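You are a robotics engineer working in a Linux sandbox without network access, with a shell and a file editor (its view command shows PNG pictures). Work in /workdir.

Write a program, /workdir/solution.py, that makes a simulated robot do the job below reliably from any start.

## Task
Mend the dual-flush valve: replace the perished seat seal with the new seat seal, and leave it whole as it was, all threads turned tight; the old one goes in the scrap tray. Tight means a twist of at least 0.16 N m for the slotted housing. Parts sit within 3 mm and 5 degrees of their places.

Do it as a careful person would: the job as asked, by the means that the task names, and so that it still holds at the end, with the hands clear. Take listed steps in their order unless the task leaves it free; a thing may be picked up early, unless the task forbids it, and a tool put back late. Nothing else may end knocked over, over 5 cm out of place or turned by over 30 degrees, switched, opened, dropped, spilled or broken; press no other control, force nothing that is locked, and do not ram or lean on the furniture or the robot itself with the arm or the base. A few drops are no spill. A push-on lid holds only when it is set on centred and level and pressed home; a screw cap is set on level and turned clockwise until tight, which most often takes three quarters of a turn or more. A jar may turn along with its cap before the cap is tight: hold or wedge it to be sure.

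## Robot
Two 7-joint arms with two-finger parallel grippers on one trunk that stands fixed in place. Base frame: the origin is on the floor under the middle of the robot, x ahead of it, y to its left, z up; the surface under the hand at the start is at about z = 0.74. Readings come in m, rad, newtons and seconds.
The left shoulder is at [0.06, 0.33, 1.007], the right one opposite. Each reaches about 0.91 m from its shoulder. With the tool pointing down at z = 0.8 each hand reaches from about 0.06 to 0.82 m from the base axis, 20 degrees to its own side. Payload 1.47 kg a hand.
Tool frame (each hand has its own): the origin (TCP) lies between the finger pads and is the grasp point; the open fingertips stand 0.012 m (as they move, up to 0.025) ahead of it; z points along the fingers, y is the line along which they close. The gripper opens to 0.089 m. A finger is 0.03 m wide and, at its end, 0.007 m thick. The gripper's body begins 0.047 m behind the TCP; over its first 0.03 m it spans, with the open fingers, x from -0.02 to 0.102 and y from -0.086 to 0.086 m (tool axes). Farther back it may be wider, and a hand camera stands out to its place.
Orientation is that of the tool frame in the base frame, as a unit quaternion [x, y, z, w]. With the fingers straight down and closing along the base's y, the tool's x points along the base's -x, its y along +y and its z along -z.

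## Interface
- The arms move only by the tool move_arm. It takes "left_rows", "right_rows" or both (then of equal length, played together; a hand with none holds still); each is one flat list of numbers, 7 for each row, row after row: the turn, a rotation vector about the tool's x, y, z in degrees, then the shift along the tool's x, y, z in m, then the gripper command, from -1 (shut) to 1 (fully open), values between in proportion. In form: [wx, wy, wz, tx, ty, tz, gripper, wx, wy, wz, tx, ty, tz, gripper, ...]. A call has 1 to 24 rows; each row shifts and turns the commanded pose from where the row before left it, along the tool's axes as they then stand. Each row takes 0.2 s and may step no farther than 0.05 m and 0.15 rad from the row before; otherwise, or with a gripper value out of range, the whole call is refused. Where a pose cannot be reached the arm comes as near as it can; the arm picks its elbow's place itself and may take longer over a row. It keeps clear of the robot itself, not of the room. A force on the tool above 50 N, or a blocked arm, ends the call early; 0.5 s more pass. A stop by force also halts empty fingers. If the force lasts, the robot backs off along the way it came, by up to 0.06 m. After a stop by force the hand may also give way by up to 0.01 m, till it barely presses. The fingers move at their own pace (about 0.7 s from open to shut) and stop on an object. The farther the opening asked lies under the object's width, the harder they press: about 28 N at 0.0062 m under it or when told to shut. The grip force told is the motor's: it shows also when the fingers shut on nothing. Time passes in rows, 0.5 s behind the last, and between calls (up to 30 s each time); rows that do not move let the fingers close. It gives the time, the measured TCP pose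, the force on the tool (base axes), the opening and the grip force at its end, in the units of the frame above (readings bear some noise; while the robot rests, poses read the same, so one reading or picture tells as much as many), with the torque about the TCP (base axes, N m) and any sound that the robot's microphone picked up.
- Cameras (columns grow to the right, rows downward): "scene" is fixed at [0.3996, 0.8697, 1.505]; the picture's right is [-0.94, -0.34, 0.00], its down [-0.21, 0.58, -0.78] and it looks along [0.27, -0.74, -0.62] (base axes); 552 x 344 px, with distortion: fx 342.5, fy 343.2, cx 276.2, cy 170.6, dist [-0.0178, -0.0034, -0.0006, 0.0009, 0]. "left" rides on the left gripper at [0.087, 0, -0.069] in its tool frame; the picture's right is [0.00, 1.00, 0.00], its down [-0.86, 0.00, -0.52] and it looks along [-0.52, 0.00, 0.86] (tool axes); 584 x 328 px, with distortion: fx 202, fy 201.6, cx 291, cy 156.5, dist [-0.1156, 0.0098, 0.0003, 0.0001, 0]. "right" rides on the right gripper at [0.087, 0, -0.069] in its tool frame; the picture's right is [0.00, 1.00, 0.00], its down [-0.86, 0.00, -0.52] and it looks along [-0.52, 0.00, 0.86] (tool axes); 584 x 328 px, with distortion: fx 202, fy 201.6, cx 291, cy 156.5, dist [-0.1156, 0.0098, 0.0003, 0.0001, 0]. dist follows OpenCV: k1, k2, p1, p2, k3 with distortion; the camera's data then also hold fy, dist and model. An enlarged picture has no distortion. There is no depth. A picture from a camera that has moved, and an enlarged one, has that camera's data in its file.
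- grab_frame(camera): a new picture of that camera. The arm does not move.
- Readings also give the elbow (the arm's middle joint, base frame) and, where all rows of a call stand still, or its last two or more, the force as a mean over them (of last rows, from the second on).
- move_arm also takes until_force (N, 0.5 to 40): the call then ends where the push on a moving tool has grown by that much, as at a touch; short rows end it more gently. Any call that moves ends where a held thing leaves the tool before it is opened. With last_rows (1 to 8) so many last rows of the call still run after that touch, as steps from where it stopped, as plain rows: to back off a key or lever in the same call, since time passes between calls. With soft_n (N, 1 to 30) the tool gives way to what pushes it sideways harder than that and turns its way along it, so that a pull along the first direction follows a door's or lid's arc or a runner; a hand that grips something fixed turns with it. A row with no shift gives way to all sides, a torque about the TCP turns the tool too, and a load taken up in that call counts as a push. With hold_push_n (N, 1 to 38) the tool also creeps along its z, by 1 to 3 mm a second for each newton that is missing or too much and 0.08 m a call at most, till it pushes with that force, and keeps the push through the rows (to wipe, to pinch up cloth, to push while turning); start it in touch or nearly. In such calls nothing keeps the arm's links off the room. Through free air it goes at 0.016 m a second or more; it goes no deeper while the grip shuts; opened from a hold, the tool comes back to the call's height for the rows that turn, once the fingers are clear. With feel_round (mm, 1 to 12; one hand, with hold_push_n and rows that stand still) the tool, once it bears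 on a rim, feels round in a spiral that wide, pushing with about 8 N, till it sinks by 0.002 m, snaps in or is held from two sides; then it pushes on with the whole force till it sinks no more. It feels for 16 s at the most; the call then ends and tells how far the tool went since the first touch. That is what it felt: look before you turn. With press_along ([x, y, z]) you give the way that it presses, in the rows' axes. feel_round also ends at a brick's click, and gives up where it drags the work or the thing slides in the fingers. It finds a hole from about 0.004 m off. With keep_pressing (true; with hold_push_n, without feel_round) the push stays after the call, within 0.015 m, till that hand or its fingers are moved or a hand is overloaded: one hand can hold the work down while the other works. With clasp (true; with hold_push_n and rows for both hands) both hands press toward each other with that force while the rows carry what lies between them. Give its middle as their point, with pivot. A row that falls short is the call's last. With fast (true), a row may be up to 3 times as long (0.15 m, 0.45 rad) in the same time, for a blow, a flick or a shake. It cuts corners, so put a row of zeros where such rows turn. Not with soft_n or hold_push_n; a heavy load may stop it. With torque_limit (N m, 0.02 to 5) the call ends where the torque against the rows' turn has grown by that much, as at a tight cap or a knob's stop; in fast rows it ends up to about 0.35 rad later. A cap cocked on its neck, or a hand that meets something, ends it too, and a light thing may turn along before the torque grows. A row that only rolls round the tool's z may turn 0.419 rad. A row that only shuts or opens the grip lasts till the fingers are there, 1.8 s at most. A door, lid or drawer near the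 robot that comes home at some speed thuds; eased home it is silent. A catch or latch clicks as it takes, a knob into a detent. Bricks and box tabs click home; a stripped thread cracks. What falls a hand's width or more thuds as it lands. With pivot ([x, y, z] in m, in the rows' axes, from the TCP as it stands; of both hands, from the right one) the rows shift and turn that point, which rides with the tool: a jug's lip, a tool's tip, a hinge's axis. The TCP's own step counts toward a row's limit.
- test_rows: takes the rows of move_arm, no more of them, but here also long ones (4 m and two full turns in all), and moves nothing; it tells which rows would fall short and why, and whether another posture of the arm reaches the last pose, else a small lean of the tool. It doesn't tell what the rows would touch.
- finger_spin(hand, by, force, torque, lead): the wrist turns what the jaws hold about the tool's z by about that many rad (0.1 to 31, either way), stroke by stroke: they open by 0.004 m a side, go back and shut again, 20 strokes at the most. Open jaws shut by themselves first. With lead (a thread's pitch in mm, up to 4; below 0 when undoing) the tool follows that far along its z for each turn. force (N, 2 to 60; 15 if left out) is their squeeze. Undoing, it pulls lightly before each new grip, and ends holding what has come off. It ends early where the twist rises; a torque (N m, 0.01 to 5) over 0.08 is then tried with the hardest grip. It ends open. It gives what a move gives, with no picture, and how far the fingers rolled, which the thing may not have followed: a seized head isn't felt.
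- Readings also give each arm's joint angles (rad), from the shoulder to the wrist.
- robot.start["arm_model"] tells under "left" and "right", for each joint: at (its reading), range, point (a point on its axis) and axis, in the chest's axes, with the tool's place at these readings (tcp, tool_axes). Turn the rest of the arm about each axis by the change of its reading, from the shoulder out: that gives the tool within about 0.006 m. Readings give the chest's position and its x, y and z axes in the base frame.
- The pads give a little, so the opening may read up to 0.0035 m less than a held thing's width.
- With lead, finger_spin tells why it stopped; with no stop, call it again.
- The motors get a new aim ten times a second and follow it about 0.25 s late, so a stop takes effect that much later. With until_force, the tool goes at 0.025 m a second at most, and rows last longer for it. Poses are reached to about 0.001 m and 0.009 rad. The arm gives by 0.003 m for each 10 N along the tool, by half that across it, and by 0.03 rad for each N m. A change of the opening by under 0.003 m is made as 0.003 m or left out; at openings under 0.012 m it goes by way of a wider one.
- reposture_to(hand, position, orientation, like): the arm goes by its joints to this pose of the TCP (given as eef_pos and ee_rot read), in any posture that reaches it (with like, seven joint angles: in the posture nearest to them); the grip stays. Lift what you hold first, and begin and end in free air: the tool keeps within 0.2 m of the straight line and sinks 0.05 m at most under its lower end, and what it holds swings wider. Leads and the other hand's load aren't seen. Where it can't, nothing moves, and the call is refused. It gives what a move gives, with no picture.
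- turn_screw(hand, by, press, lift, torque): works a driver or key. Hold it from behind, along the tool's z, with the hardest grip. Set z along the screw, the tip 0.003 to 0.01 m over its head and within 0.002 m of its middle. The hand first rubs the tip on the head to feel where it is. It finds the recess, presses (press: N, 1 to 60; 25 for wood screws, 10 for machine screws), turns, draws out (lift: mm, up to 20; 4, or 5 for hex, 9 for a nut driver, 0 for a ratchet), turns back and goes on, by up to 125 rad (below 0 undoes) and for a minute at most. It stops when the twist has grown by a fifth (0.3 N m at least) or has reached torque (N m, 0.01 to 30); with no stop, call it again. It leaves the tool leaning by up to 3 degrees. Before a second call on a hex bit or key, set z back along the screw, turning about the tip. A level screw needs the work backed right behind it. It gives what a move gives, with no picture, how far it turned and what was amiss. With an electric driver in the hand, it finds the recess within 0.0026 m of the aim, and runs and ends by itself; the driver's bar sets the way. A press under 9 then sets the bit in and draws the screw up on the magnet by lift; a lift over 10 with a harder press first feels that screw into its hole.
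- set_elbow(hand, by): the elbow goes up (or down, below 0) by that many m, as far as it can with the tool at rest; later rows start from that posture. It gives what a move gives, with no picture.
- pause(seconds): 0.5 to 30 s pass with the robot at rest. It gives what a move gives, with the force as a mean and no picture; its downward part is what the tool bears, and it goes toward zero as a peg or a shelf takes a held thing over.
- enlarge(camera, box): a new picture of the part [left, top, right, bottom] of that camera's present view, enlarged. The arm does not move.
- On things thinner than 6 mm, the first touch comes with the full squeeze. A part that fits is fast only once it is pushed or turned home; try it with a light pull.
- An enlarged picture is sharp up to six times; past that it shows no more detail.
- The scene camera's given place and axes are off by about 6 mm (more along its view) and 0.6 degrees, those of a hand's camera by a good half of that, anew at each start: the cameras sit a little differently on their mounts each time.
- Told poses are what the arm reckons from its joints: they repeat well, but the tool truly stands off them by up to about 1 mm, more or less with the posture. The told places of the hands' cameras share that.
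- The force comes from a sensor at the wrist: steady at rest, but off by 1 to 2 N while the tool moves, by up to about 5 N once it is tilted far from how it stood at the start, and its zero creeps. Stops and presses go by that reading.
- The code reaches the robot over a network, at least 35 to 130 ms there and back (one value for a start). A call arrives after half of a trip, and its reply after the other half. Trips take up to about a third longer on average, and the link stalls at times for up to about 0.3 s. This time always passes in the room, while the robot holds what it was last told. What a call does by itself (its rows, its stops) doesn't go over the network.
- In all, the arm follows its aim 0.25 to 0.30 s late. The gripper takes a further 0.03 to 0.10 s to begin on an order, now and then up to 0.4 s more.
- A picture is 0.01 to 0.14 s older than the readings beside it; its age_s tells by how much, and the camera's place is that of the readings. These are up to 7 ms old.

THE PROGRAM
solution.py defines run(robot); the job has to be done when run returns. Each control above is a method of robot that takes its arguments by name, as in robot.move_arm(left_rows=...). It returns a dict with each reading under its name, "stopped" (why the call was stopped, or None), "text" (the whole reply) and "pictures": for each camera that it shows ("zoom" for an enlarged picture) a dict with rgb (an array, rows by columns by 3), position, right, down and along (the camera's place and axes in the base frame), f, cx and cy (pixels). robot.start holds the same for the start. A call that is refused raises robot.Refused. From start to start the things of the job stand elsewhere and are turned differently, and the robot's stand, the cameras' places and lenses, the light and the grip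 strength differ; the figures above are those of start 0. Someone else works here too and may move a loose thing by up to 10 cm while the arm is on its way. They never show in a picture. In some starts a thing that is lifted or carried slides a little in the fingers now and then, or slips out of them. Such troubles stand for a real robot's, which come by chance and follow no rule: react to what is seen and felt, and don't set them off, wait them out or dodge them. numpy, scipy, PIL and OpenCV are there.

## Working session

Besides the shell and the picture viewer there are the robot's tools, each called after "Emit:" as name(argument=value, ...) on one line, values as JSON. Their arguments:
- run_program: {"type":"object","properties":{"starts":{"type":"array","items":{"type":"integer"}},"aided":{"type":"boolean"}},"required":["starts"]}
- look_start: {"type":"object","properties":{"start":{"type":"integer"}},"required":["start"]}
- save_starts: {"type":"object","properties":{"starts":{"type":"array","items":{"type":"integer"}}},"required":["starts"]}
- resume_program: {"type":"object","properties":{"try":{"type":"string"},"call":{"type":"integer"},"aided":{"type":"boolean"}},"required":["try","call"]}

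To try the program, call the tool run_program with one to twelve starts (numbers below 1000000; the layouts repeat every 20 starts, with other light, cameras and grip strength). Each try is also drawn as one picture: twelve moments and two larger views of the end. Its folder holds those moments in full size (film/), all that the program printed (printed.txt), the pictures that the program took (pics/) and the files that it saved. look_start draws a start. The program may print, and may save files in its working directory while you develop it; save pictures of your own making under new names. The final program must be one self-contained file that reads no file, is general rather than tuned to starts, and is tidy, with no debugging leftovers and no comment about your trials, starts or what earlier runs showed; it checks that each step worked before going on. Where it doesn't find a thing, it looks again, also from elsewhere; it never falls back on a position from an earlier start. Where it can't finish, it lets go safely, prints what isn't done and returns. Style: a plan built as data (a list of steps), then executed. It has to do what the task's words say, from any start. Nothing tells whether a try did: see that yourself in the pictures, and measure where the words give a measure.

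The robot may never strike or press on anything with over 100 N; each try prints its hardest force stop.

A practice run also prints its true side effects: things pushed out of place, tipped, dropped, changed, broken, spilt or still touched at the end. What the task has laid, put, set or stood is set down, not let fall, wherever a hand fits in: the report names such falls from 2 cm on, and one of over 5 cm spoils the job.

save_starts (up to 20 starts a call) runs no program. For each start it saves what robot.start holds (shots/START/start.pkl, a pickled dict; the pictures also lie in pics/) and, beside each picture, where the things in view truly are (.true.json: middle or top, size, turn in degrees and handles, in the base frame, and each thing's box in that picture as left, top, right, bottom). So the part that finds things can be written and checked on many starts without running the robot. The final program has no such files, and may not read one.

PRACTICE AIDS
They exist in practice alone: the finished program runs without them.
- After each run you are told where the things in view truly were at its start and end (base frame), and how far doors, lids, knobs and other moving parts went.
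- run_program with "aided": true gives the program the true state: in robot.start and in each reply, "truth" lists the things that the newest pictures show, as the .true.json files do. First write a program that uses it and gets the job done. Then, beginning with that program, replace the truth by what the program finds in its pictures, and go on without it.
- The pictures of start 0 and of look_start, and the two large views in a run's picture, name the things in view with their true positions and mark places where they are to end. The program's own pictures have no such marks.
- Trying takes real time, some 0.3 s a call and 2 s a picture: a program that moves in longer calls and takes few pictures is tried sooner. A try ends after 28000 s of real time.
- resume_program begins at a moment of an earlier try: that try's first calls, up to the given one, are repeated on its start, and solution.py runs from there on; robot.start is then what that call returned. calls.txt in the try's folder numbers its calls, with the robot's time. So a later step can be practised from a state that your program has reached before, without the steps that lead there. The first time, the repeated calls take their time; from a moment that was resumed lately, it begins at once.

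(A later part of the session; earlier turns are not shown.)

```bash
cd /workdir; sed -n 420,900p solution.py
```

```text
        return Fix(fix.base + self.shape.height * fix.axis, fix.axes @ UPSIDE_DOWN, fix.quality)

    def leans(self, fix):
        """Whether it is tipped off its end or its side by enough to matter."""
        return abs((fix.tilt + 45) % 90 - 45) > min(10, 0.4 / self.shape.height)


def drum(radius, height, rounding=0.0005):
    return Shape(((radius, 0.0, height, 0.0005, rounding),))


CAP = Part("top cap", "blue", drum(0.0155, 0.022, 0.003), -0.016, 0.031, 0.002, (0.0117, 0.0))
COLLAR = Part("stop collar", "yellow", drum(0.019, 0.018), -0.054, 0.038, 0.0015, (0.012, 0.012))
HOUSING = Part("slotted housing", "grey", Shape(((0.029, 0.034, 0.12, None, 0.0055), (0.0296, 0.0, 0.018, 0.0, None))),
               -0.169, 0.058, 0.078, (0.026, 0.0125))
RING = Part("ballast ring", "grey", drum(0.018, 0.012), -0.094, 0.036, 0.0015, (0.0125, 0.0125))
FLOAT = Part("half-flush float", "green", drum(0.0225, 0.04), -0.134, 0.045, 0.008, (0.012, 0.012))
DISC = Part("lift disc", "red", Shape(((0.023, 0.0, 0.006, 0.0005, 0.0005), (0.016, 0.006, 0.016, None, 0.0005))),
            -0.150, 0.032, 0.0075, (0.012, 0.012), rights=71)
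OLD_SEAL = Part("perished seat seal", "brown", drum(0.024, 0.008), -0.158, 0.048, -0.006, (0.015, 0.015), 0.027)
NEW_SEAL = Part("new seat seal", "orange", drum(0.024, 0.008), -0.158, 0.048, -0.006, (0.015, 0.015), 0.034)

TUBE = Shape(((0.011, -0.03, 0.0, None, 0.0005),))
TUBE_MOUTH = Shape(TUBE.drums, (0.0, 0.009))
VALVE_HEAD = Shape(((0.0155, -0.016, 0.006, 0.0005, 0.003), (0.011, -0.036, -0.016, None, None),
                    (0.019, -0.054, -0.036, 0.0005, 0.0005)))
RING_FACE = Shape(((0.018, 0.0115, 0.012, 0.0, 0.0),), (0.0, 0.0125))   # its sides only mirror their surroundings
TRAY = drum(0.07, 0.035, 0.003)

TABLE = 0.74
TUBE_HEIGHT = 0.239     # of its top over the table
PLATE = 0.018           # of the stand's plate
CLAMPS = (-0.048, 0.048)        # to either side of the tube
TRAY_FLOOR = 0.004
BOARD = 0.006           # of the board that the new seal comes on
PEDESTAL = 0.016        # of the new seal's bottom
STUD = 0.021            # of the pedestal's top, within the new seal
THREAD_PITCH = 0.0025
THREAD_TURN = 735       # degrees from tight to free
STROKE = 245            # degrees that the wrist turns the housing in one grip
TIGHT = 0.25            # N m


# ---------------------------------------------------------------- making out a lying part

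def guess_at(view, part, footings, axes, slack):
    """The one of the footings on which a part with these axes stands out best."""
    shape, bases = part.shape, part.shape.resting(footings, axes)
    if len(bases) > 2000:
        radius, _, top = shape.drums[0][:3]
        probes = [axes @ [0, radius - 0.004, top - 0.002], shape.height / 2 * axes[:, 2] + (radius - 0.003) * UP]
        spots = view.project(bases[:, None] + probes)
        liking = np.max(sample(view.tint(part.colour), spots) * view.shows(spots), -1)
        bases = bases[np.argsort(-liking)[:int(np.clip(np.sum(liking > 0.3), 1, 16000))]]
    if part is RING and abs(axes[2, 2]) > 0.8:
        return match(view, RING_FACE, None, bases, axes, 0.002)
    if part is RING and np.linalg.norm(view.eye - bases[0]) < 0.2:      # a low view shows the table in its face
        return match(view, part.bored, None, bases, axes, 0.002)
    return match(view, shape, part.colour, bases, axes, slack + 0.03 * shape.height * (abs(axes[2, 2]) < 0.99))


def guesses(view, part, footings, poses, slack):
    """A guess for each of the poses, the best first."""
    return sorted((guess_at(view, part, footings, axes, slack) for axes in poses), key=lambda fix: -fix.quality)


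def best_pose(view, shape, resting, tipping, last):
    """The pose that the picture's edges bear out best, from guesses that may only turn and others that may tip too.

    One that points the same way as the last known pose has the benefit of the doubt."""
    def merit(fix):
        return fix.points * (fix.quality - 0.42) * (1.5 if fix.axis @ last.axis > 0.8 else 1.0)

    def best(starts, tips):
        fits = [best_fit(view, shape, guess, 0.006 - 0.003 * np.abs(guess.axes[2]),
                         [10, 10, 0] if tips else 8 * np.abs(guess.axes[2]))
                for guess in starts if guess.quality > 0.35]
        return max(fits, key=merit, default=Fix(np.zeros(3)))

    rests = best(resting, False)
    leans = best(tipping, True) if rests.quality < 0.78 else rests
    return leans if not resting or leans.quality > max(rests.quality + 0.1, 0.78) else rests


def make_out(view, part, footings, last):
    """How a part lies on one of the footings; None if the view doesn't show it there."""
    ends = guesses(view, part, footings, part.ends, 0.002)
    sides = guesses(view, part, footings, part.tilted([90], 10), 0.002)
    sides = [guess for guess in sides if guess.quality > sides[0].quality - 0.1]
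    aslant = guesses(view, part, footings, part.tilted([20, 40, 60, 120, 140, 160], 30), 0.002)[:4]
    found = best_pose(view, part.bored, ends + sides, aslant + sides[:2] + ends[:1], last)
    return found if found.quality > 0.6 else None

# ---------------------------------------------------------------- pinching

FULL_GAP = 0.0888
PAD = 0.015             # half a finger's width
WRIST = 0.247           # how far it lies behind the TCP
BULGE = 0.175           # how far the forearm keeps from the tube, for its motor that may stand out to any side
LEAN = 42               # degrees: the gripper's body clears the tube, and its camera the table
LEAN_RANGE = (-68, 45)  # between these the hand can bring its fingertips down on the table
LEANS = (LEAN, -48, 32, 22, -30, 0)
SWING = 16              # degrees by which a hand heads outward, away from its wrist's stop
SWINGS = np.array([SWING, 8, 26, 36, 46, 58, 72, *range(90, 346, 15)])


def fingertips(gap):
    """How far the fingertips stand ahead of the TCP at this opening."""
    return float(np.interp(gap, [0.022, 0.036, 0.046, 0.058, 0.07, FULL_GAP],
                           [0.025, 0.0246, 0.0236, 0.0217, 0.019, 0.0123]))


def lowest_corner(axes, gap):
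    """The height of the fingers' lowest corner over the TCP."""
    return axes[2, 2] * fingertips(gap) - abs(axes[2, 0]) * PAD


def hand_balls(gap):
    """Balls (x, y, z, radius) in the tool's axes that cover the fingers, the gripper's body and its camera."""
    tip, y = fingertips(gap), gap / 2
    half = np.array([[-0.01, y + 0.004, tip - 0.005, 0.006], [0.01, y + 0.004, tip - 0.005, 0.006],
                     [-0.009, y + 0.007, tip - 0.025, 0.008], [0.009, y + 0.007, tip - 0.025, 0.008],
                     [0.0, y + 0.012, -0.03, 0.016], [0.0, 0.055, -0.07, 0.026],
                     [0.087, 0.015, -0.076, 0.016], [0.087, 0.04, -0.076, 0.016],
                     [0.045, 0.015, -0.09, 0.02], [0.0, 0.015, -0.1, 0.036], [-0.037, 0.0, -0.095, 0.02],
                     [0.0, 0.0, -0.17, 0.048]])
    return np.concatenate([half, half * [1, -1, 1, 1]])


def pinch_place(part, fix, axes, floor=0.0):
    """Where the TCP is when it pinches a part, the fingertips staying over the floor.

    A standing part is taken with the fingers' lowest corner. Any other is taken with the middle of the
    fingertips, short enough of its far end for the hand to stand it on that end."""
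    height, tip, corner = part.shape.height, fingertips(part.width), lowest_corner(axes, part.width)
    if fix.tilt < (35 if part.rubber else 20):
        edge = np.clip(-axes[2, 0] / math.sin(math.radians(LEAN)), -1, 1) * PAD
        position = at_height(fix.base - axes @ [edge, 0, tip], fix.base[2] + part.pinch - corner)
    else:
        aslant, crosswise, along = fix.axis @ axes
        depth = min(part.pinch + 0.006 * abs(along) + PAD * abs(aslant), height + 0.002)
        level = height / 2 if abs(crosswise) > 0.7 else height - depth if along > 0.3 else depth
        position = fix.base + level * fix.axis - (tip - 0.006) * axes[:, 2]
    return at_height(position, max(position[2], floor + 0.001 - corner))


def standoff(part, fix, axes):
    """From where the hand pinches a part to where its camera sees the part whole."""
    sole = part.shape.sole(fix.axis)
    if sole > 0.035 and abs(axes[2, 0]) > 0.1:
        return 0.01 * UP - 0.055 * unit(axes[:, 2] * [1, 1, 0])
    return (0.035 + sole / 2) * UP


def landing(part, axis):
    """The lean with which to set down a part whose axis points this way in the tool, and the part's tilt then.

    It is stood upright where the hand can lean that far, and else laid on its side."""
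    if abs(axis[1]) > 0.7:
        return 20.0, 90.0
    upright = math.degrees(math.atan2(-axis[0], -axis[2]))
    lean = np.clip(upright, *LEAN_RANGE)
    if abs(upright - lean) <= part.rights:
        return lean, abs(upright - lean)
    sideways = upright - math.copysign(90, upright)
    lean = np.clip(sideways, *LEAN_RANGE)
    return lean, 90 + abs(sideways - lean)


@dataclass(frozen=True)
class Block:
    """Something to keep clear of: an upright square with this half side, grown all round by the radius."""
    place: Fix
    radius: float
    top: float
    half: float = 0.0
    hollow: bool = False

    def beside(self, points):
        """How far the points lie from it, heights left aside."""
        over = np.abs((points - self.place.base) @ self.place.axes[:, :2]) - self.half
        distance = np.linalg.norm(np.maximum(over, 0), axis=-1) + np.minimum(over.max(-1), 0)
        return (np.abs(distance) if self.hollow else distance) - self.radius


def clearance(balls, blocks):
    """The least distance between any of the balls (x, y, z, radius) and any of the blocks."""
    gaps = [np.maximum(block.beside(balls[..., :3]), balls[..., 2] - block.top) - balls[..., 3] for block in blocks]
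    return np.min(gaps, axis=(0, -1))


# ---------------------------------------------------------------- the arms

SWIFT, FAST, BRISK, SLOW = 0.0499, 0.04, 0.005, 0.0025      # m a row
REACH = 0.82            # from the shoulder, for the hand leaning forward
EASY_POSTURE = [1.2, -0.5, -0.45, 1.7, -0.25, 1.9, -2.4]
IN_REACH, OTHER_POSTURE = "every row is in reach", "another posture"


class Mishap(Exception):
    """Something went wrong that another try may put right."""


class Arm:
    """One arm with its gripper and camera. Moves are reckoned from where it last reported to be."""

    def __init__(self, robot, side):
        self.robot, self.side, self.reading = robot, side, robot.start
        self.outward = 1 if side == "left" else -1
        chest_axes = np.array(robot.start["chest axes"])
        self.shoulder = robot.start["chest position"] + robot.start["arm_model"][side]["point"][0] @ chest_axes
        self.opening = FULL_GAP
        self.frame = robot.start["pictures"][side]
        told = View(self.frame)
        self.mount = self.axes.T @ (told.eye - self.position), self.axes.T @ told.axes
        self.balance = told.balance

    def read(self, name):
        return np.array(self.reading[f"{self.side}_{name}"])

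    @property
    def position(self):
        return self.read("eef_pos")

    @property
    def axes(self):
        return Rotation.from_quat(self.read("ee_rot")).as_matrix()

    @property
    def ahead(self):
        return level_axes(self.axes)[:, 0]

    @property
    def gap(self):
        return float(self.read("finger_gap"))

    @property
    def pressing(self):
        return self.read("gripper_force") > 0.45

    @property
    def twisted(self):
        """Whether the upper arm, the wrist or the hand is turned over from the easy posture."""
        _, _, upper_roll, _, wrist_roll, wrist_bend, hand_roll = self.read("joint angles")
        return max(upper_roll, wrist_roll, hand_roll) > 1 or wrist_roll < -1 and wrist_bend < 0.1

    def straightened(self):
        """The pose with the hand in line with the forearm, in which the wrist can turn over on the spot."""
        wrist = self.position - WRIST * self.axes[:, 2]
        forearm = unit(wrist - self.read("elbow"))
        bend = math.acos(np.clip(self.axes[:, 2] @ forearm, -1, 1)) * unit(np.cross(self.axes[:, 2], forearm))
        return wrist + WRIST * forearm, spin(bend) @ self.axes

    def towards(self, points):
        return unit((points - self.shoulder) * [1, 1, 0])

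    def facing(self, points, lean, swing=SWING):
        x, y, _ = self.towards(points).T
        return tool_axes(np.degrees(np.arctan2(y, x)) + self.outward * swing, lean)

    def strain(self, *points):
        """How hard the worst of these places is to work at, as a distance from the shoulder."""
        distances = apart(points, self.shoulder)
        return max(*distances, *(1.17 - distances))

    def effort(self, positions, axes):
        """A cost for poses: off the easy heading, at a stretch, or so flat ahead that the wrist nears the table."""
        out, side, fingers = self.towards(positions), axes[..., 1], axes[..., 2]
        swing = self.outward * np.degrees(np.arctan2(-np.sum(side * out, -1), np.cross(out, side)[..., 2]))
        stretch = np.linalg.norm(positions - WRIST * fingers - self.shoulder, axis=-1)
        flatness = np.abs(np.sum(fingers * out, -1)) * ramp(fingers[..., 2], -0.6, -0.3)
        heading = 0.0001 * np.abs(swing - SWING) + 0.005 * (swing < 5)
        return np.where(stretch < 0.71, heading + 0.3 * np.maximum(stretch - 0.63, 0) + 0.06 * flatness, np.inf)

    def balls(self, gap, positions, axes, load=()):
        """Balls (x, y, z, radius) that cover the hand, the points of its load, wrist and forearm in these poses."""
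        hand = np.vstack([hand_balls(gap), *([*point, 0.0] for point in load)])
        positions = positions[..., None, :]
        wrist = positions - WRIST * axes[..., None, :, 2]
        forearm = wrist + 0.12 * unit(self.shoulder + 0.3 * UP - wrist)
        middles = np.concatenate([positions + hand[:, :3] @ np.swapaxes(axes, -1, -2), wrist, forearm], -2)
        return np.insert(middles, 3, np.append(hand[:, 3], [0.075, 0.06]), -1)

    def rows(self, stops, pace, turn_pace=0.13):
        rows, position, axes = [], self.position, self.axes
        for goal, goal_axes in stops:
            turn = Rotation.from_matrix(axes.T @ goal_axes).as_rotvec()
            count = max(1, math.ceil(max(np.linalg.norm(goal - position) / pace, np.linalg.norm(turn) / turn_pace)))
            for _ in range(count):
                rows.append([*np.degrees(turn / count), *((goal - position) @ axes / count)])
                axes = axes @ spin(turn / count)
            position = goal
        return rows

    def packed(self, rows):
        grip = min(1.0, 2 * self.opening / FULL_GAP - 1)
        return {f"{self.side}_rows": [float(number) for row in rows for number in (*row, grip)]}

    def verdict(self, *stops):
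        return self.robot.test_rows(**self.packed(self.rows(stops, 1.0, 1.5)))["text"]

    def reaches(self, *stops):
        return IN_REACH in self.verdict(*stops)

    def play(self, rows, **limit):
        """Run the rows; True if a limit ended them, or a report of a loss while the fingers still press on rubber."""
        for first in range(0, len(rows), 24):
            self.reading = self.robot.move_arm(**self.packed(rows[first:first + 24]), **limit)
            why = self.reading["stopped"]
            if why and limit and ("as was asked" in why or "torque" in why):
                return True
            if why and "left the tool" in why and self.opening and self.pressing:
                return True
            if why or "out of reach" in self.reading["text"]:
                raise Mishap(why or "a pose was out of reach")
        return False

    def move(self, *stops, pace=FAST):
        if self.play(self.rows(stops, pace)):
            self.play(self.rows(stops[-1:], pace))

    def shift(self, step, pace=FAST):
        self.move((self.position + step, self.axes), pace=pace)

    def feel(self, step, force, pace=BRISK):
        """Shift until done or until something pushes back with this force; True if something did."""
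        return self.play(self.rows([(self.position + step, self.axes)], pace), until_force=force)

    def creep(self, goal, force=6, pace=BRISK):
        """Go to a place close to things, along a way that should be free."""
        for _ in range(2):
            if not self.feel(goal - self.position, force, pace):
                return
        raise Mishap("something is in the hand's way")

    def roll(self, degrees, pace=20, lead=0.0, **limit):
        """Turn about the tool's z, advancing by lead for each turn; True if the limit ended it."""
        count = max(1, math.ceil(abs(degrees) / pace))
        return self.play([[0, 0, degrees / count, 0, 0, lead * degrees / count / 360]] * count, **limit)

    def wait(self, seconds):
        self.reading = self.robot.pause(seconds=seconds)

    def set_opening(self, opening):
        self.opening = opening
        for _ in range(3):
            self.reading = self.robot.move_arm(**self.packed([[0.0] * 6]))
            if "left the tool" not in (self.reading["stopped"] or ""):
                break

    def reposture(self, position, axes):
        """Go to a pose by the joints, in the easiest posture; False if there is no way there."""
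        try:
            self.reading = self.robot.reposture_to(hand=self.side, position=position.tolist(), like=EASY_POSTURE,
                                                   orientation=Rotation.from_matrix(axes).as_quat().tolist())
        except self.robot.Refused:
            return False
        return True

    def view(self, picture):
        eye, axes = self.mount
        return View(picture, self.position + self.axes @ eye, self.axes @ axes, self.balance)

    def look(self, at=None, radius=None):
        """A whole picture, or an enlarged one of a ball of this radius round a point."""
        if at is not None:
            whole = self.view(self.frame)
            half = whole.size / whole.size[1] * whole.focal[0] * radius / max((at - whole.eye) @ whole.axes[:, 2], 0.05)
            if half[1] < 0.45 * whole.size[1]:
                half = np.maximum(half, whole.size / 12)
                middle = np.clip(whole.project(at), half, whole.size - half)
                box = [int(round(edge)) for edge in (*(middle - half), *(middle + half))]
                return self.view(self.robot.enlarge(camera=self.side, box=box)["pictures"]["zoom"])
        return self.view(self.robot.grab_frame(camera=self.side)["pictures"][self.side])

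    def calibrate(self):
        """Learn how the camera truly sits from where it sees its own open fingers; True if it did."""
        self.set_opening(FULL_GAP)
        eye, axes = self.mount
        picture = self.look(self.position + self.axes @ [0, 0, -0.003], 0.04).picture
        view, fingers = View(picture, eye, axes, self.balance), OpenFingers()
        shifts = lattice((-0.0105, 0.0105, 0.0015), (-0.0105, 0.0105, 0.0015), (-0.015, 0.015, 0.0025)) @ axes.T
        guess = match(view, fingers, None, shifts, slack=0.001)
        found = fit(view, fingers, guess, [0.005] * 3, [0.35] * 3, Fix(np.zeros(3)))
        if found.quality > 0.7:
            self.mount = found.axes.T @ (eye - found.base), found.axes.T @ axes
        return found.quality > 0.7


# ---------------------------------------------------------------- the job

class Job:
    """What is known about the bench, and the actions that the plan is made of."""

    def __init__(self, robot):
        self.robot = robot
        self.arms = [Arm(robot, side) for side in ("left", "right")]
        self.arm = self.main = self.arms[0]
        self.calibrated = set()
        self.table = TABLE
        self.tube = self.plate = self.tray = self.board = None
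        self.first_views = [View(robot.start["pictures"][camera]) for camera in ("left", "right", "scene")]
        self.on_tube = {part: part.seat for part in (CAP, COLLAR, HOUSING, RING, FLOAT, DISC, OLD_SEAL)}
        self.lying = {}         # parts off the valve: where each was last seen
        self.held = self.hold = self.held_width = None  # the part in the hand, its pose in the tool, its width there
        self.spent = []         # the tool's axes in approaches that came to nothing
        self.balked = None      # the arm that last failed to get at a place
        self.misses = []        # places where a close look didn't show the part sought
        self.picks = 0          # tries at picking it up
        self.crowded = []       # places where something unknown kept a part from being set down
        self.wound = 0.0        # degrees by which the wrist is rolled over the housing
        self.screwed = THREAD_TURN      # degrees by which the housing is screwed on

    # -------- getting about

    def safe_height(self):
        """The TCP's height at which the hand and what it holds pass over everything."""
        return self.table + TUBE_HEIGHT + 0.066 + (max(self.held.pinch, 0.0) if self.held else 0.0)

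    def rise(self):
        """Go up to the safe height, drawing in or aside on the way if the joints demand it."""
        arm = self.arm
        if arm.position[2] < self.safe_height() - 0.005:
            inward, aside = -0.05 * arm.towards(arm.position), [0, 0.08 * arm.outward, 0]
            tops = [(self.above(arm.position + step), arm.axes) for step in (0, inward, aside, inward + aside)]
            arm.move(next(filter(arm.reaches, tops), (tops[1][0], arm.facing(arm.position, LEAN))), pace=SWIFT)

    def above(self, positions):
        return at_height(positions, np.maximum(positions[..., 2], self.safe_height()))

    def carrying_height(self, first, first_axes, last, last_axes):
        """The TCP's lowest height at which the hand and its part pass over everything between two poses."""
        shares = np.linspace(0, 1, 40)[:, None]
        positions = at_height(first + shares * (last - first), self.table)
        axes = first_axes @ spin(shares * Rotation.from_matrix(first_axes.T @ last_axes).as_rotvec())
        balls = self.arm.balls(self.arm.gap, positions, axes, self.held.shape.hoops(self.hold))
        tops = np.max([block.top * (block.beside(balls[..., :3]) < balls[..., 3] + 0.025)
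                       for block in self.blocks(self.held)], 0)
        return self.table + np.max(np.maximum(tops + 0.02, self.table + 0.05) + balls[..., 3] - balls[..., 2])

    def low_way(self, position, axes):
        """Stops on a way to above a pose that is high only at the tube, so that a part that slips doesn't fall far."""
        def way_off(place, axes):
            base = place + axes @ self.hold.base
            if apart(base, self.tube) > 0.02:
                return [], place
            top, back = place + max(self.tube[2] + 0.028 - base[2], 0.0) * UP, -level_axes(axes)[:, 0]
            return [(top, axes), (top + 0.065 * back, axes)], at_height(top + 0.125 * back, self.table)

        (outward, first), (inward, last) = way_off(self.arm.position, self.arm.axes), way_off(position, axes)
        height = max(self.carrying_height(first, self.arm.axes, last, axes), first[2])
        return [*outward, (at_height(first, height), self.arm.axes), (at_height(last, height), axes), *inward[::-1]]

    def arrive(self, position, axes):
        """Go over everything to above a pose, in a posture that can go down to it; False if there is none."""
        arm, stops = self.arm, [(self.above(position), axes), (position, axes)]
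        low = max(position[2], arm.position[2]) < self.safe_height() - 0.005
        if self.held and low and apart(position, arm.position) > 0.02:
            way = self.low_way(position, axes)
            if arm.reaches(*way, (position, axes)):
                arm.move(*way)
                return True
        self.rise()
        verdict = arm.verdict(*stops)
        if OTHER_POSTURE in verdict or IN_REACH in verdict and arm.twisted and not self.held:
            self.untwist(position, axes)
            verdict = arm.verdict(*stops)
        if IN_REACH in verdict:
            arm.move(stops[0])
        return IN_REACH in verdict

    def travel(self, position, axes):
        if not self.arrive(position, axes):
            raise Mishap("the place is out of reach")

    def untwist(self, position, axes):
        """Go by the joints to well above a place, or short of it if it is far, in the arm's easiest posture."""
        arm = self.arm

        def aloft(position, axes):
            wrist = position - WRIST * axes[:, 2]
```

```bash
cd /workdir; sed -n 900,1360p solution.py
```

```text
            wrist = position - WRIST * axes[:, 2]
            back = max(apart(wrist, arm.shoulder) - 0.48, 0) * arm.towards(wrist)
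            return at_height(position - back, max(position[2], self.safe_height() + 0.06)), axes

        def by_way_of(*pose):
            if arm.reaches(aloft(*pose)):
                arm.move(aloft(*pose))
            return arm.reposture(*aloft(position, axes))

        self.rise()
        if not (by_way_of(arm.position, arm.axes) or by_way_of(*arm.straightened())):
            self.rest(arm)
            arm.reposture(*aloft(position, axes))
        if self.held and not self.holding():
            raise Mishap(f"the {self.held.name} has left the fingers")

    def descend(self, position):
        """Go above a place and straight down to it, gently from the height of the tallest loose part on."""
        arm, gentle = self.arm, position[2] + np.clip(self.table + 0.17 - position[2], 0.02, 0.13)
        gentle = max(gentle, self.safe_height() - 0.13) if self.held else gentle
        if arm.position[2] > gentle:
            arm.move((at_height(position, arm.position[2]), arm.axes), (at_height(position, gentle), arm.axes))
        arm.creep(position, 8)

    def rest(self, arm):
        """Put an arm away at its own side, untwisting it if that can be done."""
        ahead, aside = (0.14, 0.29) if self.balked else (0.3, 0.1)
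        position = at_height(arm.shoulder + [ahead, aside * arm.outward, 0], self.table + 0.43)
        poses = [(position, arm.facing(position, lean, 25)) for lean in (0, LEAN)]
        if arm.position[2] < position[2] - 0.08:
            arm.move((at_height(arm.position, max(arm.position[2], self.safe_height())), arm.axes))
        if (arm.twisted or not arm.reaches(poses[0])) and arm.reposture(*poses[0]):
            return
        for pose in poses:
            if arm.reaches(pose):
                arm.move(pose)
                return
        raise Mishap(f"the {arm.side} arm finds no way to its side")

    def use(self, arm):
        """Work with this arm from now on."""
        if arm is not self.arm or self.balked:      # the other arm may have been in the way
            self.rest(self.arms[arm is self.arms[0]])
            self.arm = arm
        for step in ([0, 0, 0], [-0.04, 0.05, 0], [0.08, 0.0, 0.0]):
            if arm not in self.calibrated:
                arm.shift(np.array(step) * [1, -arm.outward, 1])
                if arm.calibrate():
                    self.calibrated.add(arm)
        if arm not in self.calibrated:
            raise Mishap("the camera can't make out its own fingers")

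    def use_best_for(self, *points):
        """Take the main arm if it reaches these places well, else the better one for all, else for the first."""
        def strain(arm, count=None):
            return arm.strain(*points[:count]) + 0.2 * (arm is self.balked)

        best = self.main if strain(self.main) < 0.78 else min(self.arms, key=strain)
        self.use(best if strain(best) < REACH else min(self.arms, key=lambda arm: strain(arm, 1)))

    def hover(self, point):
        """Go to where the camera looks down on a point from the safe height; False if the arm can't."""
        arm = self.arm
        out, distance = arm.towards(point), apart(point, arm.shoulder)
        position = self.above(arm.shoulder * [1, 1, 0] + out * np.clip(distance - 0.1, 0.38, 0.62))
        slope = math.degrees(math.atan2(position[2] + 0.04 - point[2], (point - position) @ out + 0.1))
        return self.arrive(position, arm.facing(point, np.clip(76 - slope, 0, LEAN), 10))

    def overlook(self, point, radius=None):
        self.hover(point)
        return self.arm.look(point if radius else None, radius)

    def lookouts(self, around):
        """Views down on one point after the other, until the whole bench has been seen."""
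        points = lattice((0.26, 0.74, 0.24), (-0.6, 0.6, 0.3), (self.table, self.table, 1))
        points = points[np.argsort(apart(points, around))]
        for arm in sorted(self.arms, key=lambda arm: arm is not self.arm)[:1 if self.held else 2]:
            for point in points[np.abs(apart(points, arm.shoulder) - 0.6) < 0.26]:
                self.use(arm)
                if self.hover(point):
                    yield arm.look()

    # -------- keeping clear

    def floor(self, points):
        """The height of what things rest on at these places."""
        if not self.plate:
            return self.table
        return self.table + np.max([PLATE * (self.plate.beside(points) < 0),
                                    TRAY_FLOOR * (Block(self.tray, 0.0, 0.0, 0.06).beside(points) < 0),
                                    BOARD * (apart(points, self.board.base) < 0.045)], 0)

    def was_bare(self, points):
        """Whether one of the first views showed the bare table at these places."""
        spots = [(view, view.project(at_height(points, self.table))) for view in self.first_views]
        return np.any([view.shows(uv) & (sample(view.tint("table"), uv) > 0.5) for view, uv in spots], 0)

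    def blocks(self, but, floor=0.0):
        """What stands higher than a floor: the valve with its stand and clamps, the tray, the board, other parts."""
        tube, stand = Fix(self.tube), self.plate.place.axes
        top = self.tube[2]
        blocks = [self.plate, Block(tube, 0.039, self.table + 0.066), Block(tube, 0.012, top),
                  *(Block(Fix(self.tube + y * stand[:, 1], stand), 0.0, self.table + 0.073, 0.008) for y in CLAMPS),
                  *(Block(tube, part.shape.radius, top + part.seat + part.shape.height) for part in self.on_tube),
                  Block(self.tray, 0.004, self.table + 0.036, 0.063, hollow=True),
                  Block(self.board, 0.083, self.table + BOARD), Block(self.board, 0.02, self.table + PEDESTAL)]
        for part, fix in self.lying.items():
            if part is not but:
                middle, length = part.shape.middle(fix), part.shape.height * math.sin(math.radians(fix.tilt))
                radius = math.hypot(part.shape.radius, length / 2)
                blocks.append(Block(Fix(middle), radius, middle[2] + part.shape.sole(-fix.axis)))
        return [block for block in blocks if block.top > floor + 0.003]

    def room(self, part, positions, axes, floor):
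        """The room that the hand has round a part in each of these poses, both open and shut on it."""
        blocks, gaps = self.blocks(part, floor), (part.opening, part.width)
        return np.min([clearance(self.arm.balls(gap, positions, axes), blocks) for gap in gaps], 0)

    def intrusion(self, positions, axes):
        """By how much the forearm comes too near the tube in each of these poses, if its elbow is out."""
        wrists = positions - WRIST * axes[..., 2]
        along = self.arm.towards(wrists - [0, 0.3 * self.arm.outward, 0])
        return np.maximum(BULGE - np.min([apart(wrists - k * along, self.tube) for k in (0, 0.05, 0.1, 0.15)], 0), 0)

    def choose(self, part, positions, axes, costs, room):
        """Go above the best of these poses round a part, by room, reach and their own costs; gives its number."""
        cramp = np.where(room < -0.012, np.inf, 10 * np.maximum(0.002 - room, 0) - np.minimum(room, 0.02))
        loaded = self.above(positions) + (0.0 if self.held else max(part.pinch, 0.0)) * UP
        costs = costs + cramp + 4 * self.intrusion(positions, axes) + self.arm.effort(loaded, axes)
        for _ in range(16):
            repeats = sum(np.sum(axes * spent, (1, 2)) > 2.94 for spent in self.spent)
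            best = int(np.argmin(costs + 0.02 * repeats))
            if costs[best] == np.inf:
                break
            self.spent.append(axes[best])
            if self.arrive(positions[best], axes[best]):
                return best
            costs[best] = np.inf
        self.balked = self.arm
        raise Mishap(f"the hand can't get at the place of the {part.name}")

    def free_spots(self, part):
        """Bare places on the table, and their costs: least for those near the valve that are in the way of nothing."""
        arm = self.arm
        blocks = self.blocks(part) + [Block(Fix(place), 0.03, self.table + 0.04) for place in self.crowded]
        spots = at_height(self.tube, self.table) + lattice((-0.32, -0.08, 0.02), (-0.46, 0.46, 0.02), (0, 0, 1))
        spots = spots[np.abs(apart(spots, arm.shoulder) - 0.6) < 0.14]
        spots = spots[self.was_bare(spots[:, None] + lattice(*[(-0.06, 0.06, 0.02)] * 2, (0, 0, 1))).mean(-1) > 0.9]
        if not len(spots):
            raise Mishap("no bare place on the table is to be seen")

        def hand_at(part, bases, back=0.0):
            axes = arm.facing(bases, LEAN)
            grasp = pinch_place(part, Fix(np.zeros(3)), tool_axes(0, LEAN), -1.0) - [back, 0, 0]
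            return arm.balls(part.opening, bases + axes @ (grasp @ tool_axes(0, LEAN)), axes)

        seat = self.tube + OLD_SEAL.seat * UP
        visits = np.concatenate([hand_at(other, fix.base) for other, fix in self.lying.items() if other is not part]
                                + [hand_at(OLD_SEAL, self.tray.base)]
                                + [hand_at(OLD_SEAL, seat, back) for back in (0.0, 0.06)])
        beside = apart(spots[:, None], visits[:, :3]) - part.shape.radius
        rooms = np.array([clearance(hand_at(part, spots), blocks),
                          np.min(np.maximum(beside, visits[:, 2] - self.table - part.shape.height) - visits[:, 3], -1),
                          np.min([block.beside(spots) for block in blocks], 0) - part.shape.radius - 0.035])
        wanted = 0.08 if part is HOUSING else 0.04
        cramp = 4 * np.maximum(wanted - rooms, 0) + 40 * np.maximum(0.015 - rooms, 0)
        ways = spots[:, None] + np.linspace(0, 0.6, 7)[:, None] * (self.tube - spots)[:, None]
        over_tray = np.maximum(0.16 - apart(ways, self.tray.base).min(-1), 0)
        takers = self.arms if part is OLD_SEAL else [self.main]
        stretch = sum(np.maximum(np.abs(apart(spots, taker.shoulder) - 0.6) - 0.14, 0) for taker in takers)
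        return spots, apart(spots, self.tube) + cramp.sum(0) + 20 * stretch + 4 * over_tray

    # -------- finding things

    def bench_grid(self, z, around=None, radius=0.14, step=0.003):
        if around is None:
            return lattice((0.15, 0.95, 0.004), (-0.85, 0.85, 0.004), (z, z, 1))
        return at_height(around, z) + lattice((-radius, radius, step), (-radius, radius, step), (0, 0, 1))

    def footings(self, part, *region):
        """Places in a region of the bench on which a part may rest."""
        grid = self.bench_grid(self.table, *region)
        grid = at_height(grid, self.floor(grid))
        if self.tube is not None:
            grid = grid[apart(grid, self.tube) > 0.04]
        return np.concatenate([grid, at_height(grid, self.table + PEDESTAL)]) if part is NEW_SEAL else grid

    def spot_valve(self, view):
        """The tube's top, from a blue cap with a yellow collar under it; None if the view has none."""
        tops = self.bench_grid(self.table + TUBE_HEIGHT)
        collars = tops + (COLLAR.seat + 0.01) * UP + COLLAR.shape.radius * unit((view.eye - tops) * [1, 1, 0])
        yellow = cv2.dilate(view.tint(COLLAR.colour), np.ones((5, 5)))
        tops = tops[sample(yellow, view.project(collars)) > 0.5]
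        found = len(tops) and match(view, CAP.shape, CAP.colour, tops + CAP.seat * UP, slack=0.004)
        return found.base - CAP.seat * UP if found and found.quality > 0.55 else None

    def spot_plate(self, view):
        """The stand's plate, turned so that the bare table shows beyond its edges and not within them."""
        place, bare = at_height(self.tube, self.table + PLATE), view.tint("table")
        edge = lattice((1, 1, 1), (-0.9, 0.9, 0.1), (0, 0, 1))
        edges = np.concatenate(edge @ turned(np.arange(0, 360, 90)))

        def contrast(axes):
            outer, inner = (sample(bare, view.project(place + half * edges @ axes.T)) for half in (0.093, 0.075))
            return np.mean(outer - inner)

        return Block(Fix(place, max(turned(np.arange(-44, 46, 2)), key=contrast)), 0.002, place[2], 0.08)

    def spot_tray(self, view, around=None):
        """Where the scrap tray stands; None if the view doesn't show it whole."""
        found = match(view, TRAY, "red", self.bench_grid(self.table, around, 0.16, 0.006), slack=0.02)
        points = self.bench_grid(self.table + TRAY.height / 2, found.base, 0.13, 0.002)
        red = (sample(view.tint("red"), view.project(points)) > 0.5).astype(np.uint8).reshape(131, 131)
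        count, labels = cv2.connectedComponents(cv2.morphologyEx(red, cv2.MORPH_CLOSE, np.ones((3, 3))))
        if found.quality < 0.6 or count < 2:
            return None
        tray = points[labels.ravel() == 1 + np.bincount(labels.ravel())[1:].argmax(), :2]
        middle, sides, yaw = cv2.minAreaRect((tray * 1000).astype(np.float32))
        return Fix(np.append(np.divide(middle, 1000), self.table), turned(yaw)) if 105 < min(sides) < 175 else None

    def spot_part(self, view, part, around=None, ruled_out=()):
        """Where a part lies on the bench, roughly; None if the view doesn't show it."""
        footings = self.footings(part, around)
        if self.tube is not None:       # the clutter round the work has patches of every colour
            on_fittings = apart(footings[:, None], [self.tube, self.tray.base, self.board.base]).min(-1) < 0.12
            footings = footings[self.was_bare(footings) | on_fittings]
        for place in ruled_out:
            footings = footings[apart(footings, place) > 0.025]
        for other, fix in self.lying.items():
            if other is not part:
                footings = footings[apart(footings, other.shape.middle(fix)) > other.shape.radius]
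        if not len(footings):
            return None
        found = guesses(view, part, footings, part.ends, 0.003)
        if found[0].quality < 0.85:
            found += guesses(view, part, footings, part.tilted([90], 20), 0.003)
        return best_of(found, 0.5)

    def examine(self, part, rough):
        """Make out from above how a part lies, its quality telling for edges and colour both; None if it doesn't."""
        arm, middle, size = self.arm, part.shape.middle(rough), max(part.shape.radius, part.shape.height / 2)
        ahead, aside, _ = (middle - arm.position) @ level_axes(arm.axes)
        if not -0.1 < ahead < 0.3 or abs(aside) > 0.15:
            self.hover(middle)
        view, footings = arm.look(middle, 0.02 + 1.3 * size), self.footings(part, middle, 0.01 + 0.3 * size, 0.002)
        found = make_out(view, part, footings, self.lying[part])
        if not found:
            return None
        tint = guess_at(view, part, part.shape.footing(found)[None], found.axes, 0.002).quality
        likeness = found.quality * (0.4 + 0.5 * tint if part is RING else tint)     # steel has no colour of its own
        slant = unit(view.eye - middle) @ found.axis
        if part.one_way and abs(slant) < 0.3:       # seen side on, its ends look alike
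            self.hover(middle + math.copysign(0.2, slant * arm.axes[:, 1] @ found.axis) * arm.axes[:, 1])
            view = arm.look(middle, 0.02 + 1.3 * size)
            either = best_pose(view, part.bored, [found, part.flipped(found)], [], self.lying[part])
            found = either if either.quality > 0.6 else found
        return Fix(found.base, found.axes, likeness)

    def sightings(self, part, last):
        """Whatever looks like a part, first round its last place and then all over the bench."""
        ruled_out = []
        for number, view in enumerate(self.views_from([self.overlook(last, 0.14)], last)):
            for _ in range(3):
                rough = self.spot_part(view, part, None if number else last, ruled_out)
                if not rough:
                    break
                ruled_out.append(part.shape.middle(rough))
                found = self.examine(part, rough)
                if found or not part.grey:      # its colour alone is a hint, as where it leans or is half hidden
                    yield found or Fix(rough.base, rough.axes, 0.25 * rough.quality)

    def first_seen(self, spot, views, what):
        for view in views:
            found = spot(view)
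            if found is not None:
                return found
        raise Mishap(f"the {what} is nowhere to be seen")

    def views_from(self, first_views, around):
        yield from first_views
        yield from self.lookouts(around)

    def find_tray(self):
        views = self.views_from([self.overlook(self.tray.base)], self.tray.base)
        self.tray = self.first_seen(self.spot_tray, views, "scrap tray")

    def find_lying(self, part, goal):
        """Search until something is surely the part, or else take the likeliest thing on the bench for it."""
        last, best, best_trust = part.shape.footing(self.lying[part]), None, 0.4
        self.use_best_for(last, goal)
        self.arm.opening = FULL_GAP
        for found in self.sightings(part, last):
            middle = part.shape.middle(found)
            misses = sum(apart(middle, place) < 0.04 for place in self.misses)
            if part.grey and clearance(np.append(middle, 0.003)[None], self.blocks(part, self.table + BOARD)) < 0:
                continue        # it would lie within something else
            trust = found.quality + 0.3 * (apart(middle, last) < 0.12) + 0.25 * self.was_bare(middle) - 0.2 * misses
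            if trust > best_trust:
                best, best_trust = found, trust
            if trust > 0.82:
                break
        if not best:
            self.misses = []
            raise Mishap(f"the {part.name} is nowhere to be seen")
        self.lying[part] = best
        self.use_best_for(best.base, goal)

    def measure(self, part, rough):
        """Where exactly a part lies that is close before the hand; None if it isn't there."""
        middle = part.shape.middle(rough)
        view = self.arm.look(middle, 0.028 + 0.6 * part.shape.height)
        ends = part.ends if part is DISC or not rough.on_end else [np.eye(3)]
        footings = self.footings(part, middle, 0.016, 0.002)
        poses = guesses(view, part, footings, [rough.axes @ end for end in ends], 0.002)
        shape = part.shape if rough.on_end else part.bored
        found = best_pose(view, shape, [] if part.leans(rough) else poses, poses, rough)
        return found if found.quality > 0.5 else make_out(view, part, footings, rough)

    def measure_on_tube(self, part):
        """Where a part sits on the tube, seen from the hand's place before it; None if it isn't there."""
        seat, frame, span = self.tube + part.seat * UP, level_axes(self.arm.axes), part.shape.height + 0.008
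        view = self.arm.look(seat + span / 2 * UP, 0.03 + span / 2)
        grid = seat + lattice((0, 0, 1), (-0.002, 0.002, 0.001), (-0.003, 0.008, 0.001)) @ frame.T
        guess = match(view, part.shape, None if part.grey else part.colour, grid, frame, 0.0015)
        centred = Fix(at_height(seat, guess.base[2]), frame)
        found = best_fit(view, part.shape, guess, [0.001, 0.0015, 0.003], [3, 3, 0], centred)
        return found if guess.quality > 0.4 and found.quality > 0.5 else None

    def gauge(self):
        """Measure how the held part has slid and tipped in the fingers; gives the picture if that could be seen."""
        arm, part, expected = self.arm, self.held, self.held_fix()
        view = arm.look(expected.base + (part.shape.height / 2 - 0.008) * UP, 0.028 + 0.45 * part.shape.height)
        shape = Squashed(part.shape, min(arm.gap / part.width, 1.0)) if part.rubber else part.shape
        play = ([0.001, 0.0004, 0.006], [4, 5, 0]) if part.rubber else ([0.0018, 0.0004, 0.006], [0.5, 5, 0])
        pivot, best = arm.position + 0.015 * arm.axes[:, 2], Fix(expected.base)
        for tip in (0, -8, 8, -16, 16):
            turn = spin(math.radians(tip) * arm.axes[:, 1])
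            prior = Fix(pivot + turn @ (expected.base - pivot), turn @ expected.axes)
            grid = prior.base + lattice((0, 0, 1), (0, 0, 1), (-0.016, 0.010, 0.0005))
            guess = match(view, shape, None if part.grey else part.colour, grid, prior.axes, 0.0012)
            found = best_fit(view, shape, guess, *play, prior)
            if guess.quality > 0.25 and found.quality > best.quality + (0.1 if tip else 0.0):
                best = found
            if best.quality > 0.7:
                break
        if not self.holding():
            raise Mishap(f"the {part.name} has left the fingers")
        if best.quality < 0.35:
            return None
        self.hold = Fix(arm.axes.T @ (best.base - arm.position), arm.axes.T @ best.axes, best.quality)
        return view

    # -------- taking and leaving parts

    def holding(self):
        if not self.arm.pressing:       # rubber that has just given way leaves the fingers slack for a moment
            self.arm.wait(0.8)
        return self.arm.pressing and (self.held.rubber or abs(self.arm.gap - self.held_width) < 0.0025)

    def held_fix(self):
        return Fix(self.arm.position + self.arm.axes @ self.hold.base, self.arm.axes @ self.hold.axes)

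    def close_on(self, part, fix):
        """Shut the fingers on a part, which centres it and lines it up between them."""
        arm, was_on_tube = self.arm, self.on_tube.pop(part, None) is not None
        axis, middle = fix.axis @ arm.axes, (part.shape.middle(fix) - arm.position) @ arm.axes * [1, 0, 1]
        kept, side = ([0, 1, 0], [1, 0, 0]) if abs(axis[1]) > 0.7 else ([1, 0, 1], [0, 1, 0])
        axis = unit(axis * kept)
        self.hold = Fix(middle - part.shape.height / 2 * axis, np.column_stack([np.cross(side, axis), side, axis]))
        arm.set_opening(part.grip)
        self.held, self.held_width = part, arm.gap
        widths = [part.width] if was_on_tube else [part.width, 2 * part.shape.radius, part.shape.height]
        yields = part.rubber and not was_on_tube
        if not (arm.pressing and (yields or any(-0.003 < arm.gap - width < 0.0012 for width in widths))):
            self.lying[part] = Fix(at_height(fix.base, self.table))
            self.misses.append(fix.base)
            self.let_go()
            raise Mishap(f"the fingers missed the {part.name}")
        self.lying.pop(part, None)
        self.spent, self.misses, self.balked, self.picks = [], [], None, 0

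    def let_go(self, opening=None):
        self.arm.set_opening(opening or self.held.opening)
        self.held = None

    def stand_before_valve(self, part, level):
        """Bring the open hand to a little before where it would pinch a part on the tube; gives that place."""
        arm = self.arm
        axes = arm.facing(self.tube, LEAN)
        position = pinch_place(part, Fix(self.tube + level * UP), axes)
        before = position - 0.06 * level_axes(axes)[:, 0]
        arm.opening = part.opening
        if apart(arm.position, before) > 0.01 or np.trace(axes.T @ arm.axes) < 2.99:
            self.travel(before, axes)
        self.descend(before)
        return position

    def pull_off(self, part):
        """Pinch a part on the tube and lift it over the tube's top."""
        arm, level = self.arm, self.on_tube[part]
        arm.creep(self.stand_before_valve(part, level))
        self.close_on(part, Fix(self.tube + level * UP))
        if arm.feel(0.014 * UP, 25 if part is CAP else 14, 0.004):
            self.let_go()
            self.on_tube[part] = level
            arm.shift(-0.06 * arm.ahead, 0.015)
            if part is HOUSING:
                self.screwed = 120
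                self.unscrew()
            raise Mishap(f"the {part.name} doesn't come off")
        if part.rubber:     # it goes soft as it leaves the tube, and would drop back if that took long
            arm.shift(0.249 * UP, SWIFT)
        else:
            arm.shift((self.tube[2] + 0.018 - self.held_fix().base[2]) * UP, 0.012)
        self.gauge()
        if self.held_fix().base[2] < self.tube[2] + 0.008:
            arm.shift(0.012 * UP, 0.012)

    def grasps(self, part, fix):
        """Ways to pinch a lying part: the cost, the tool's axes, and the part's pose with its future top up."""
        poses, found = [fix], []
        if not (part.one_way or fix.on_end):
            poses.append(part.flipped(fix))
        along = math.degrees(math.atan2(fix.axis[1], fix.axis[0])) + np.arange(0, 360, 15)
        for lean in LEANS:
            for axes in self.arm.facing(fix.base, lean, SWINGS) if fix.on_end else tool_axes(along, lean):
                askew = abs(axes[:, 1] @ fix.axis)
                if askew < 0.3 or askew > 0.99 and part.shape.height < 0.06 and not part.rubber:
                    for pose in poses:
                        cost = 0.03 * askew + 0.0008 * landing(part, axes.T @ pose.axis)[1]
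                        found.append((cost + (0.0 if lean == LEAN and pose.tilt < 16 else 0.05), axes, pose))
        return found

    def pinch_floor(self, part, fix):
        """How low the fingertips may go beside a lying part. They stay over whatever props a rubber one up."""
        if part.rubber and 2 < fix.tilt < 178:
            return max(part.shape.middle(fix)[2] - 0.006, self.table)
        footing = part.shape.footing(fix)
        return min(footing[2], max(self.floor(footing), self.table + 0.005))

    def drag(self, part, start, depth, way, all_axes):
        """Lower a corner of the shut fingers to a place, or on until it touches, and draw it along; True if done."""
        arm, fix, blocks = self.arm, self.lying[part], self.blocks(part, start[2] - depth)
        stages = [start + share * way - all_axes @ [PAD, 0, fingertips(0.0)] for share in np.linspace(0, 1, 5)]
        room = np.min([clearance(arm.balls(0.0, positions, all_axes), blocks) for positions in stages], 0)
        costs = np.where(np.any([self.intrusion(positions, all_axes) for positions in stages], 0), np.inf, 0.0)
        arm.opening = 0.0
        try:
            self.descend(stages[0][self.choose(part, stages[0], all_axes, costs, room)] + 0.015 * UP)
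        except Mishap:
            return False
        arm.feel(-(0.015 + depth) * UP, 2.5, SLOW)
        arm.feel(way, 10, SLOW)
        arm.creep(arm.position + 0.03 * UP)
        self.lying[part] = Fix(fix.base + way, fix.axes)
        self.spent.pop()
        return True

    def coax(self, part):
        """If a part in a tight place has defied a pinch, draw it a little way out by its top; True if so."""
        fix, ways = self.lying[part], 0.02 * turned(np.arange(0, 360, 15))[:, 0]
```

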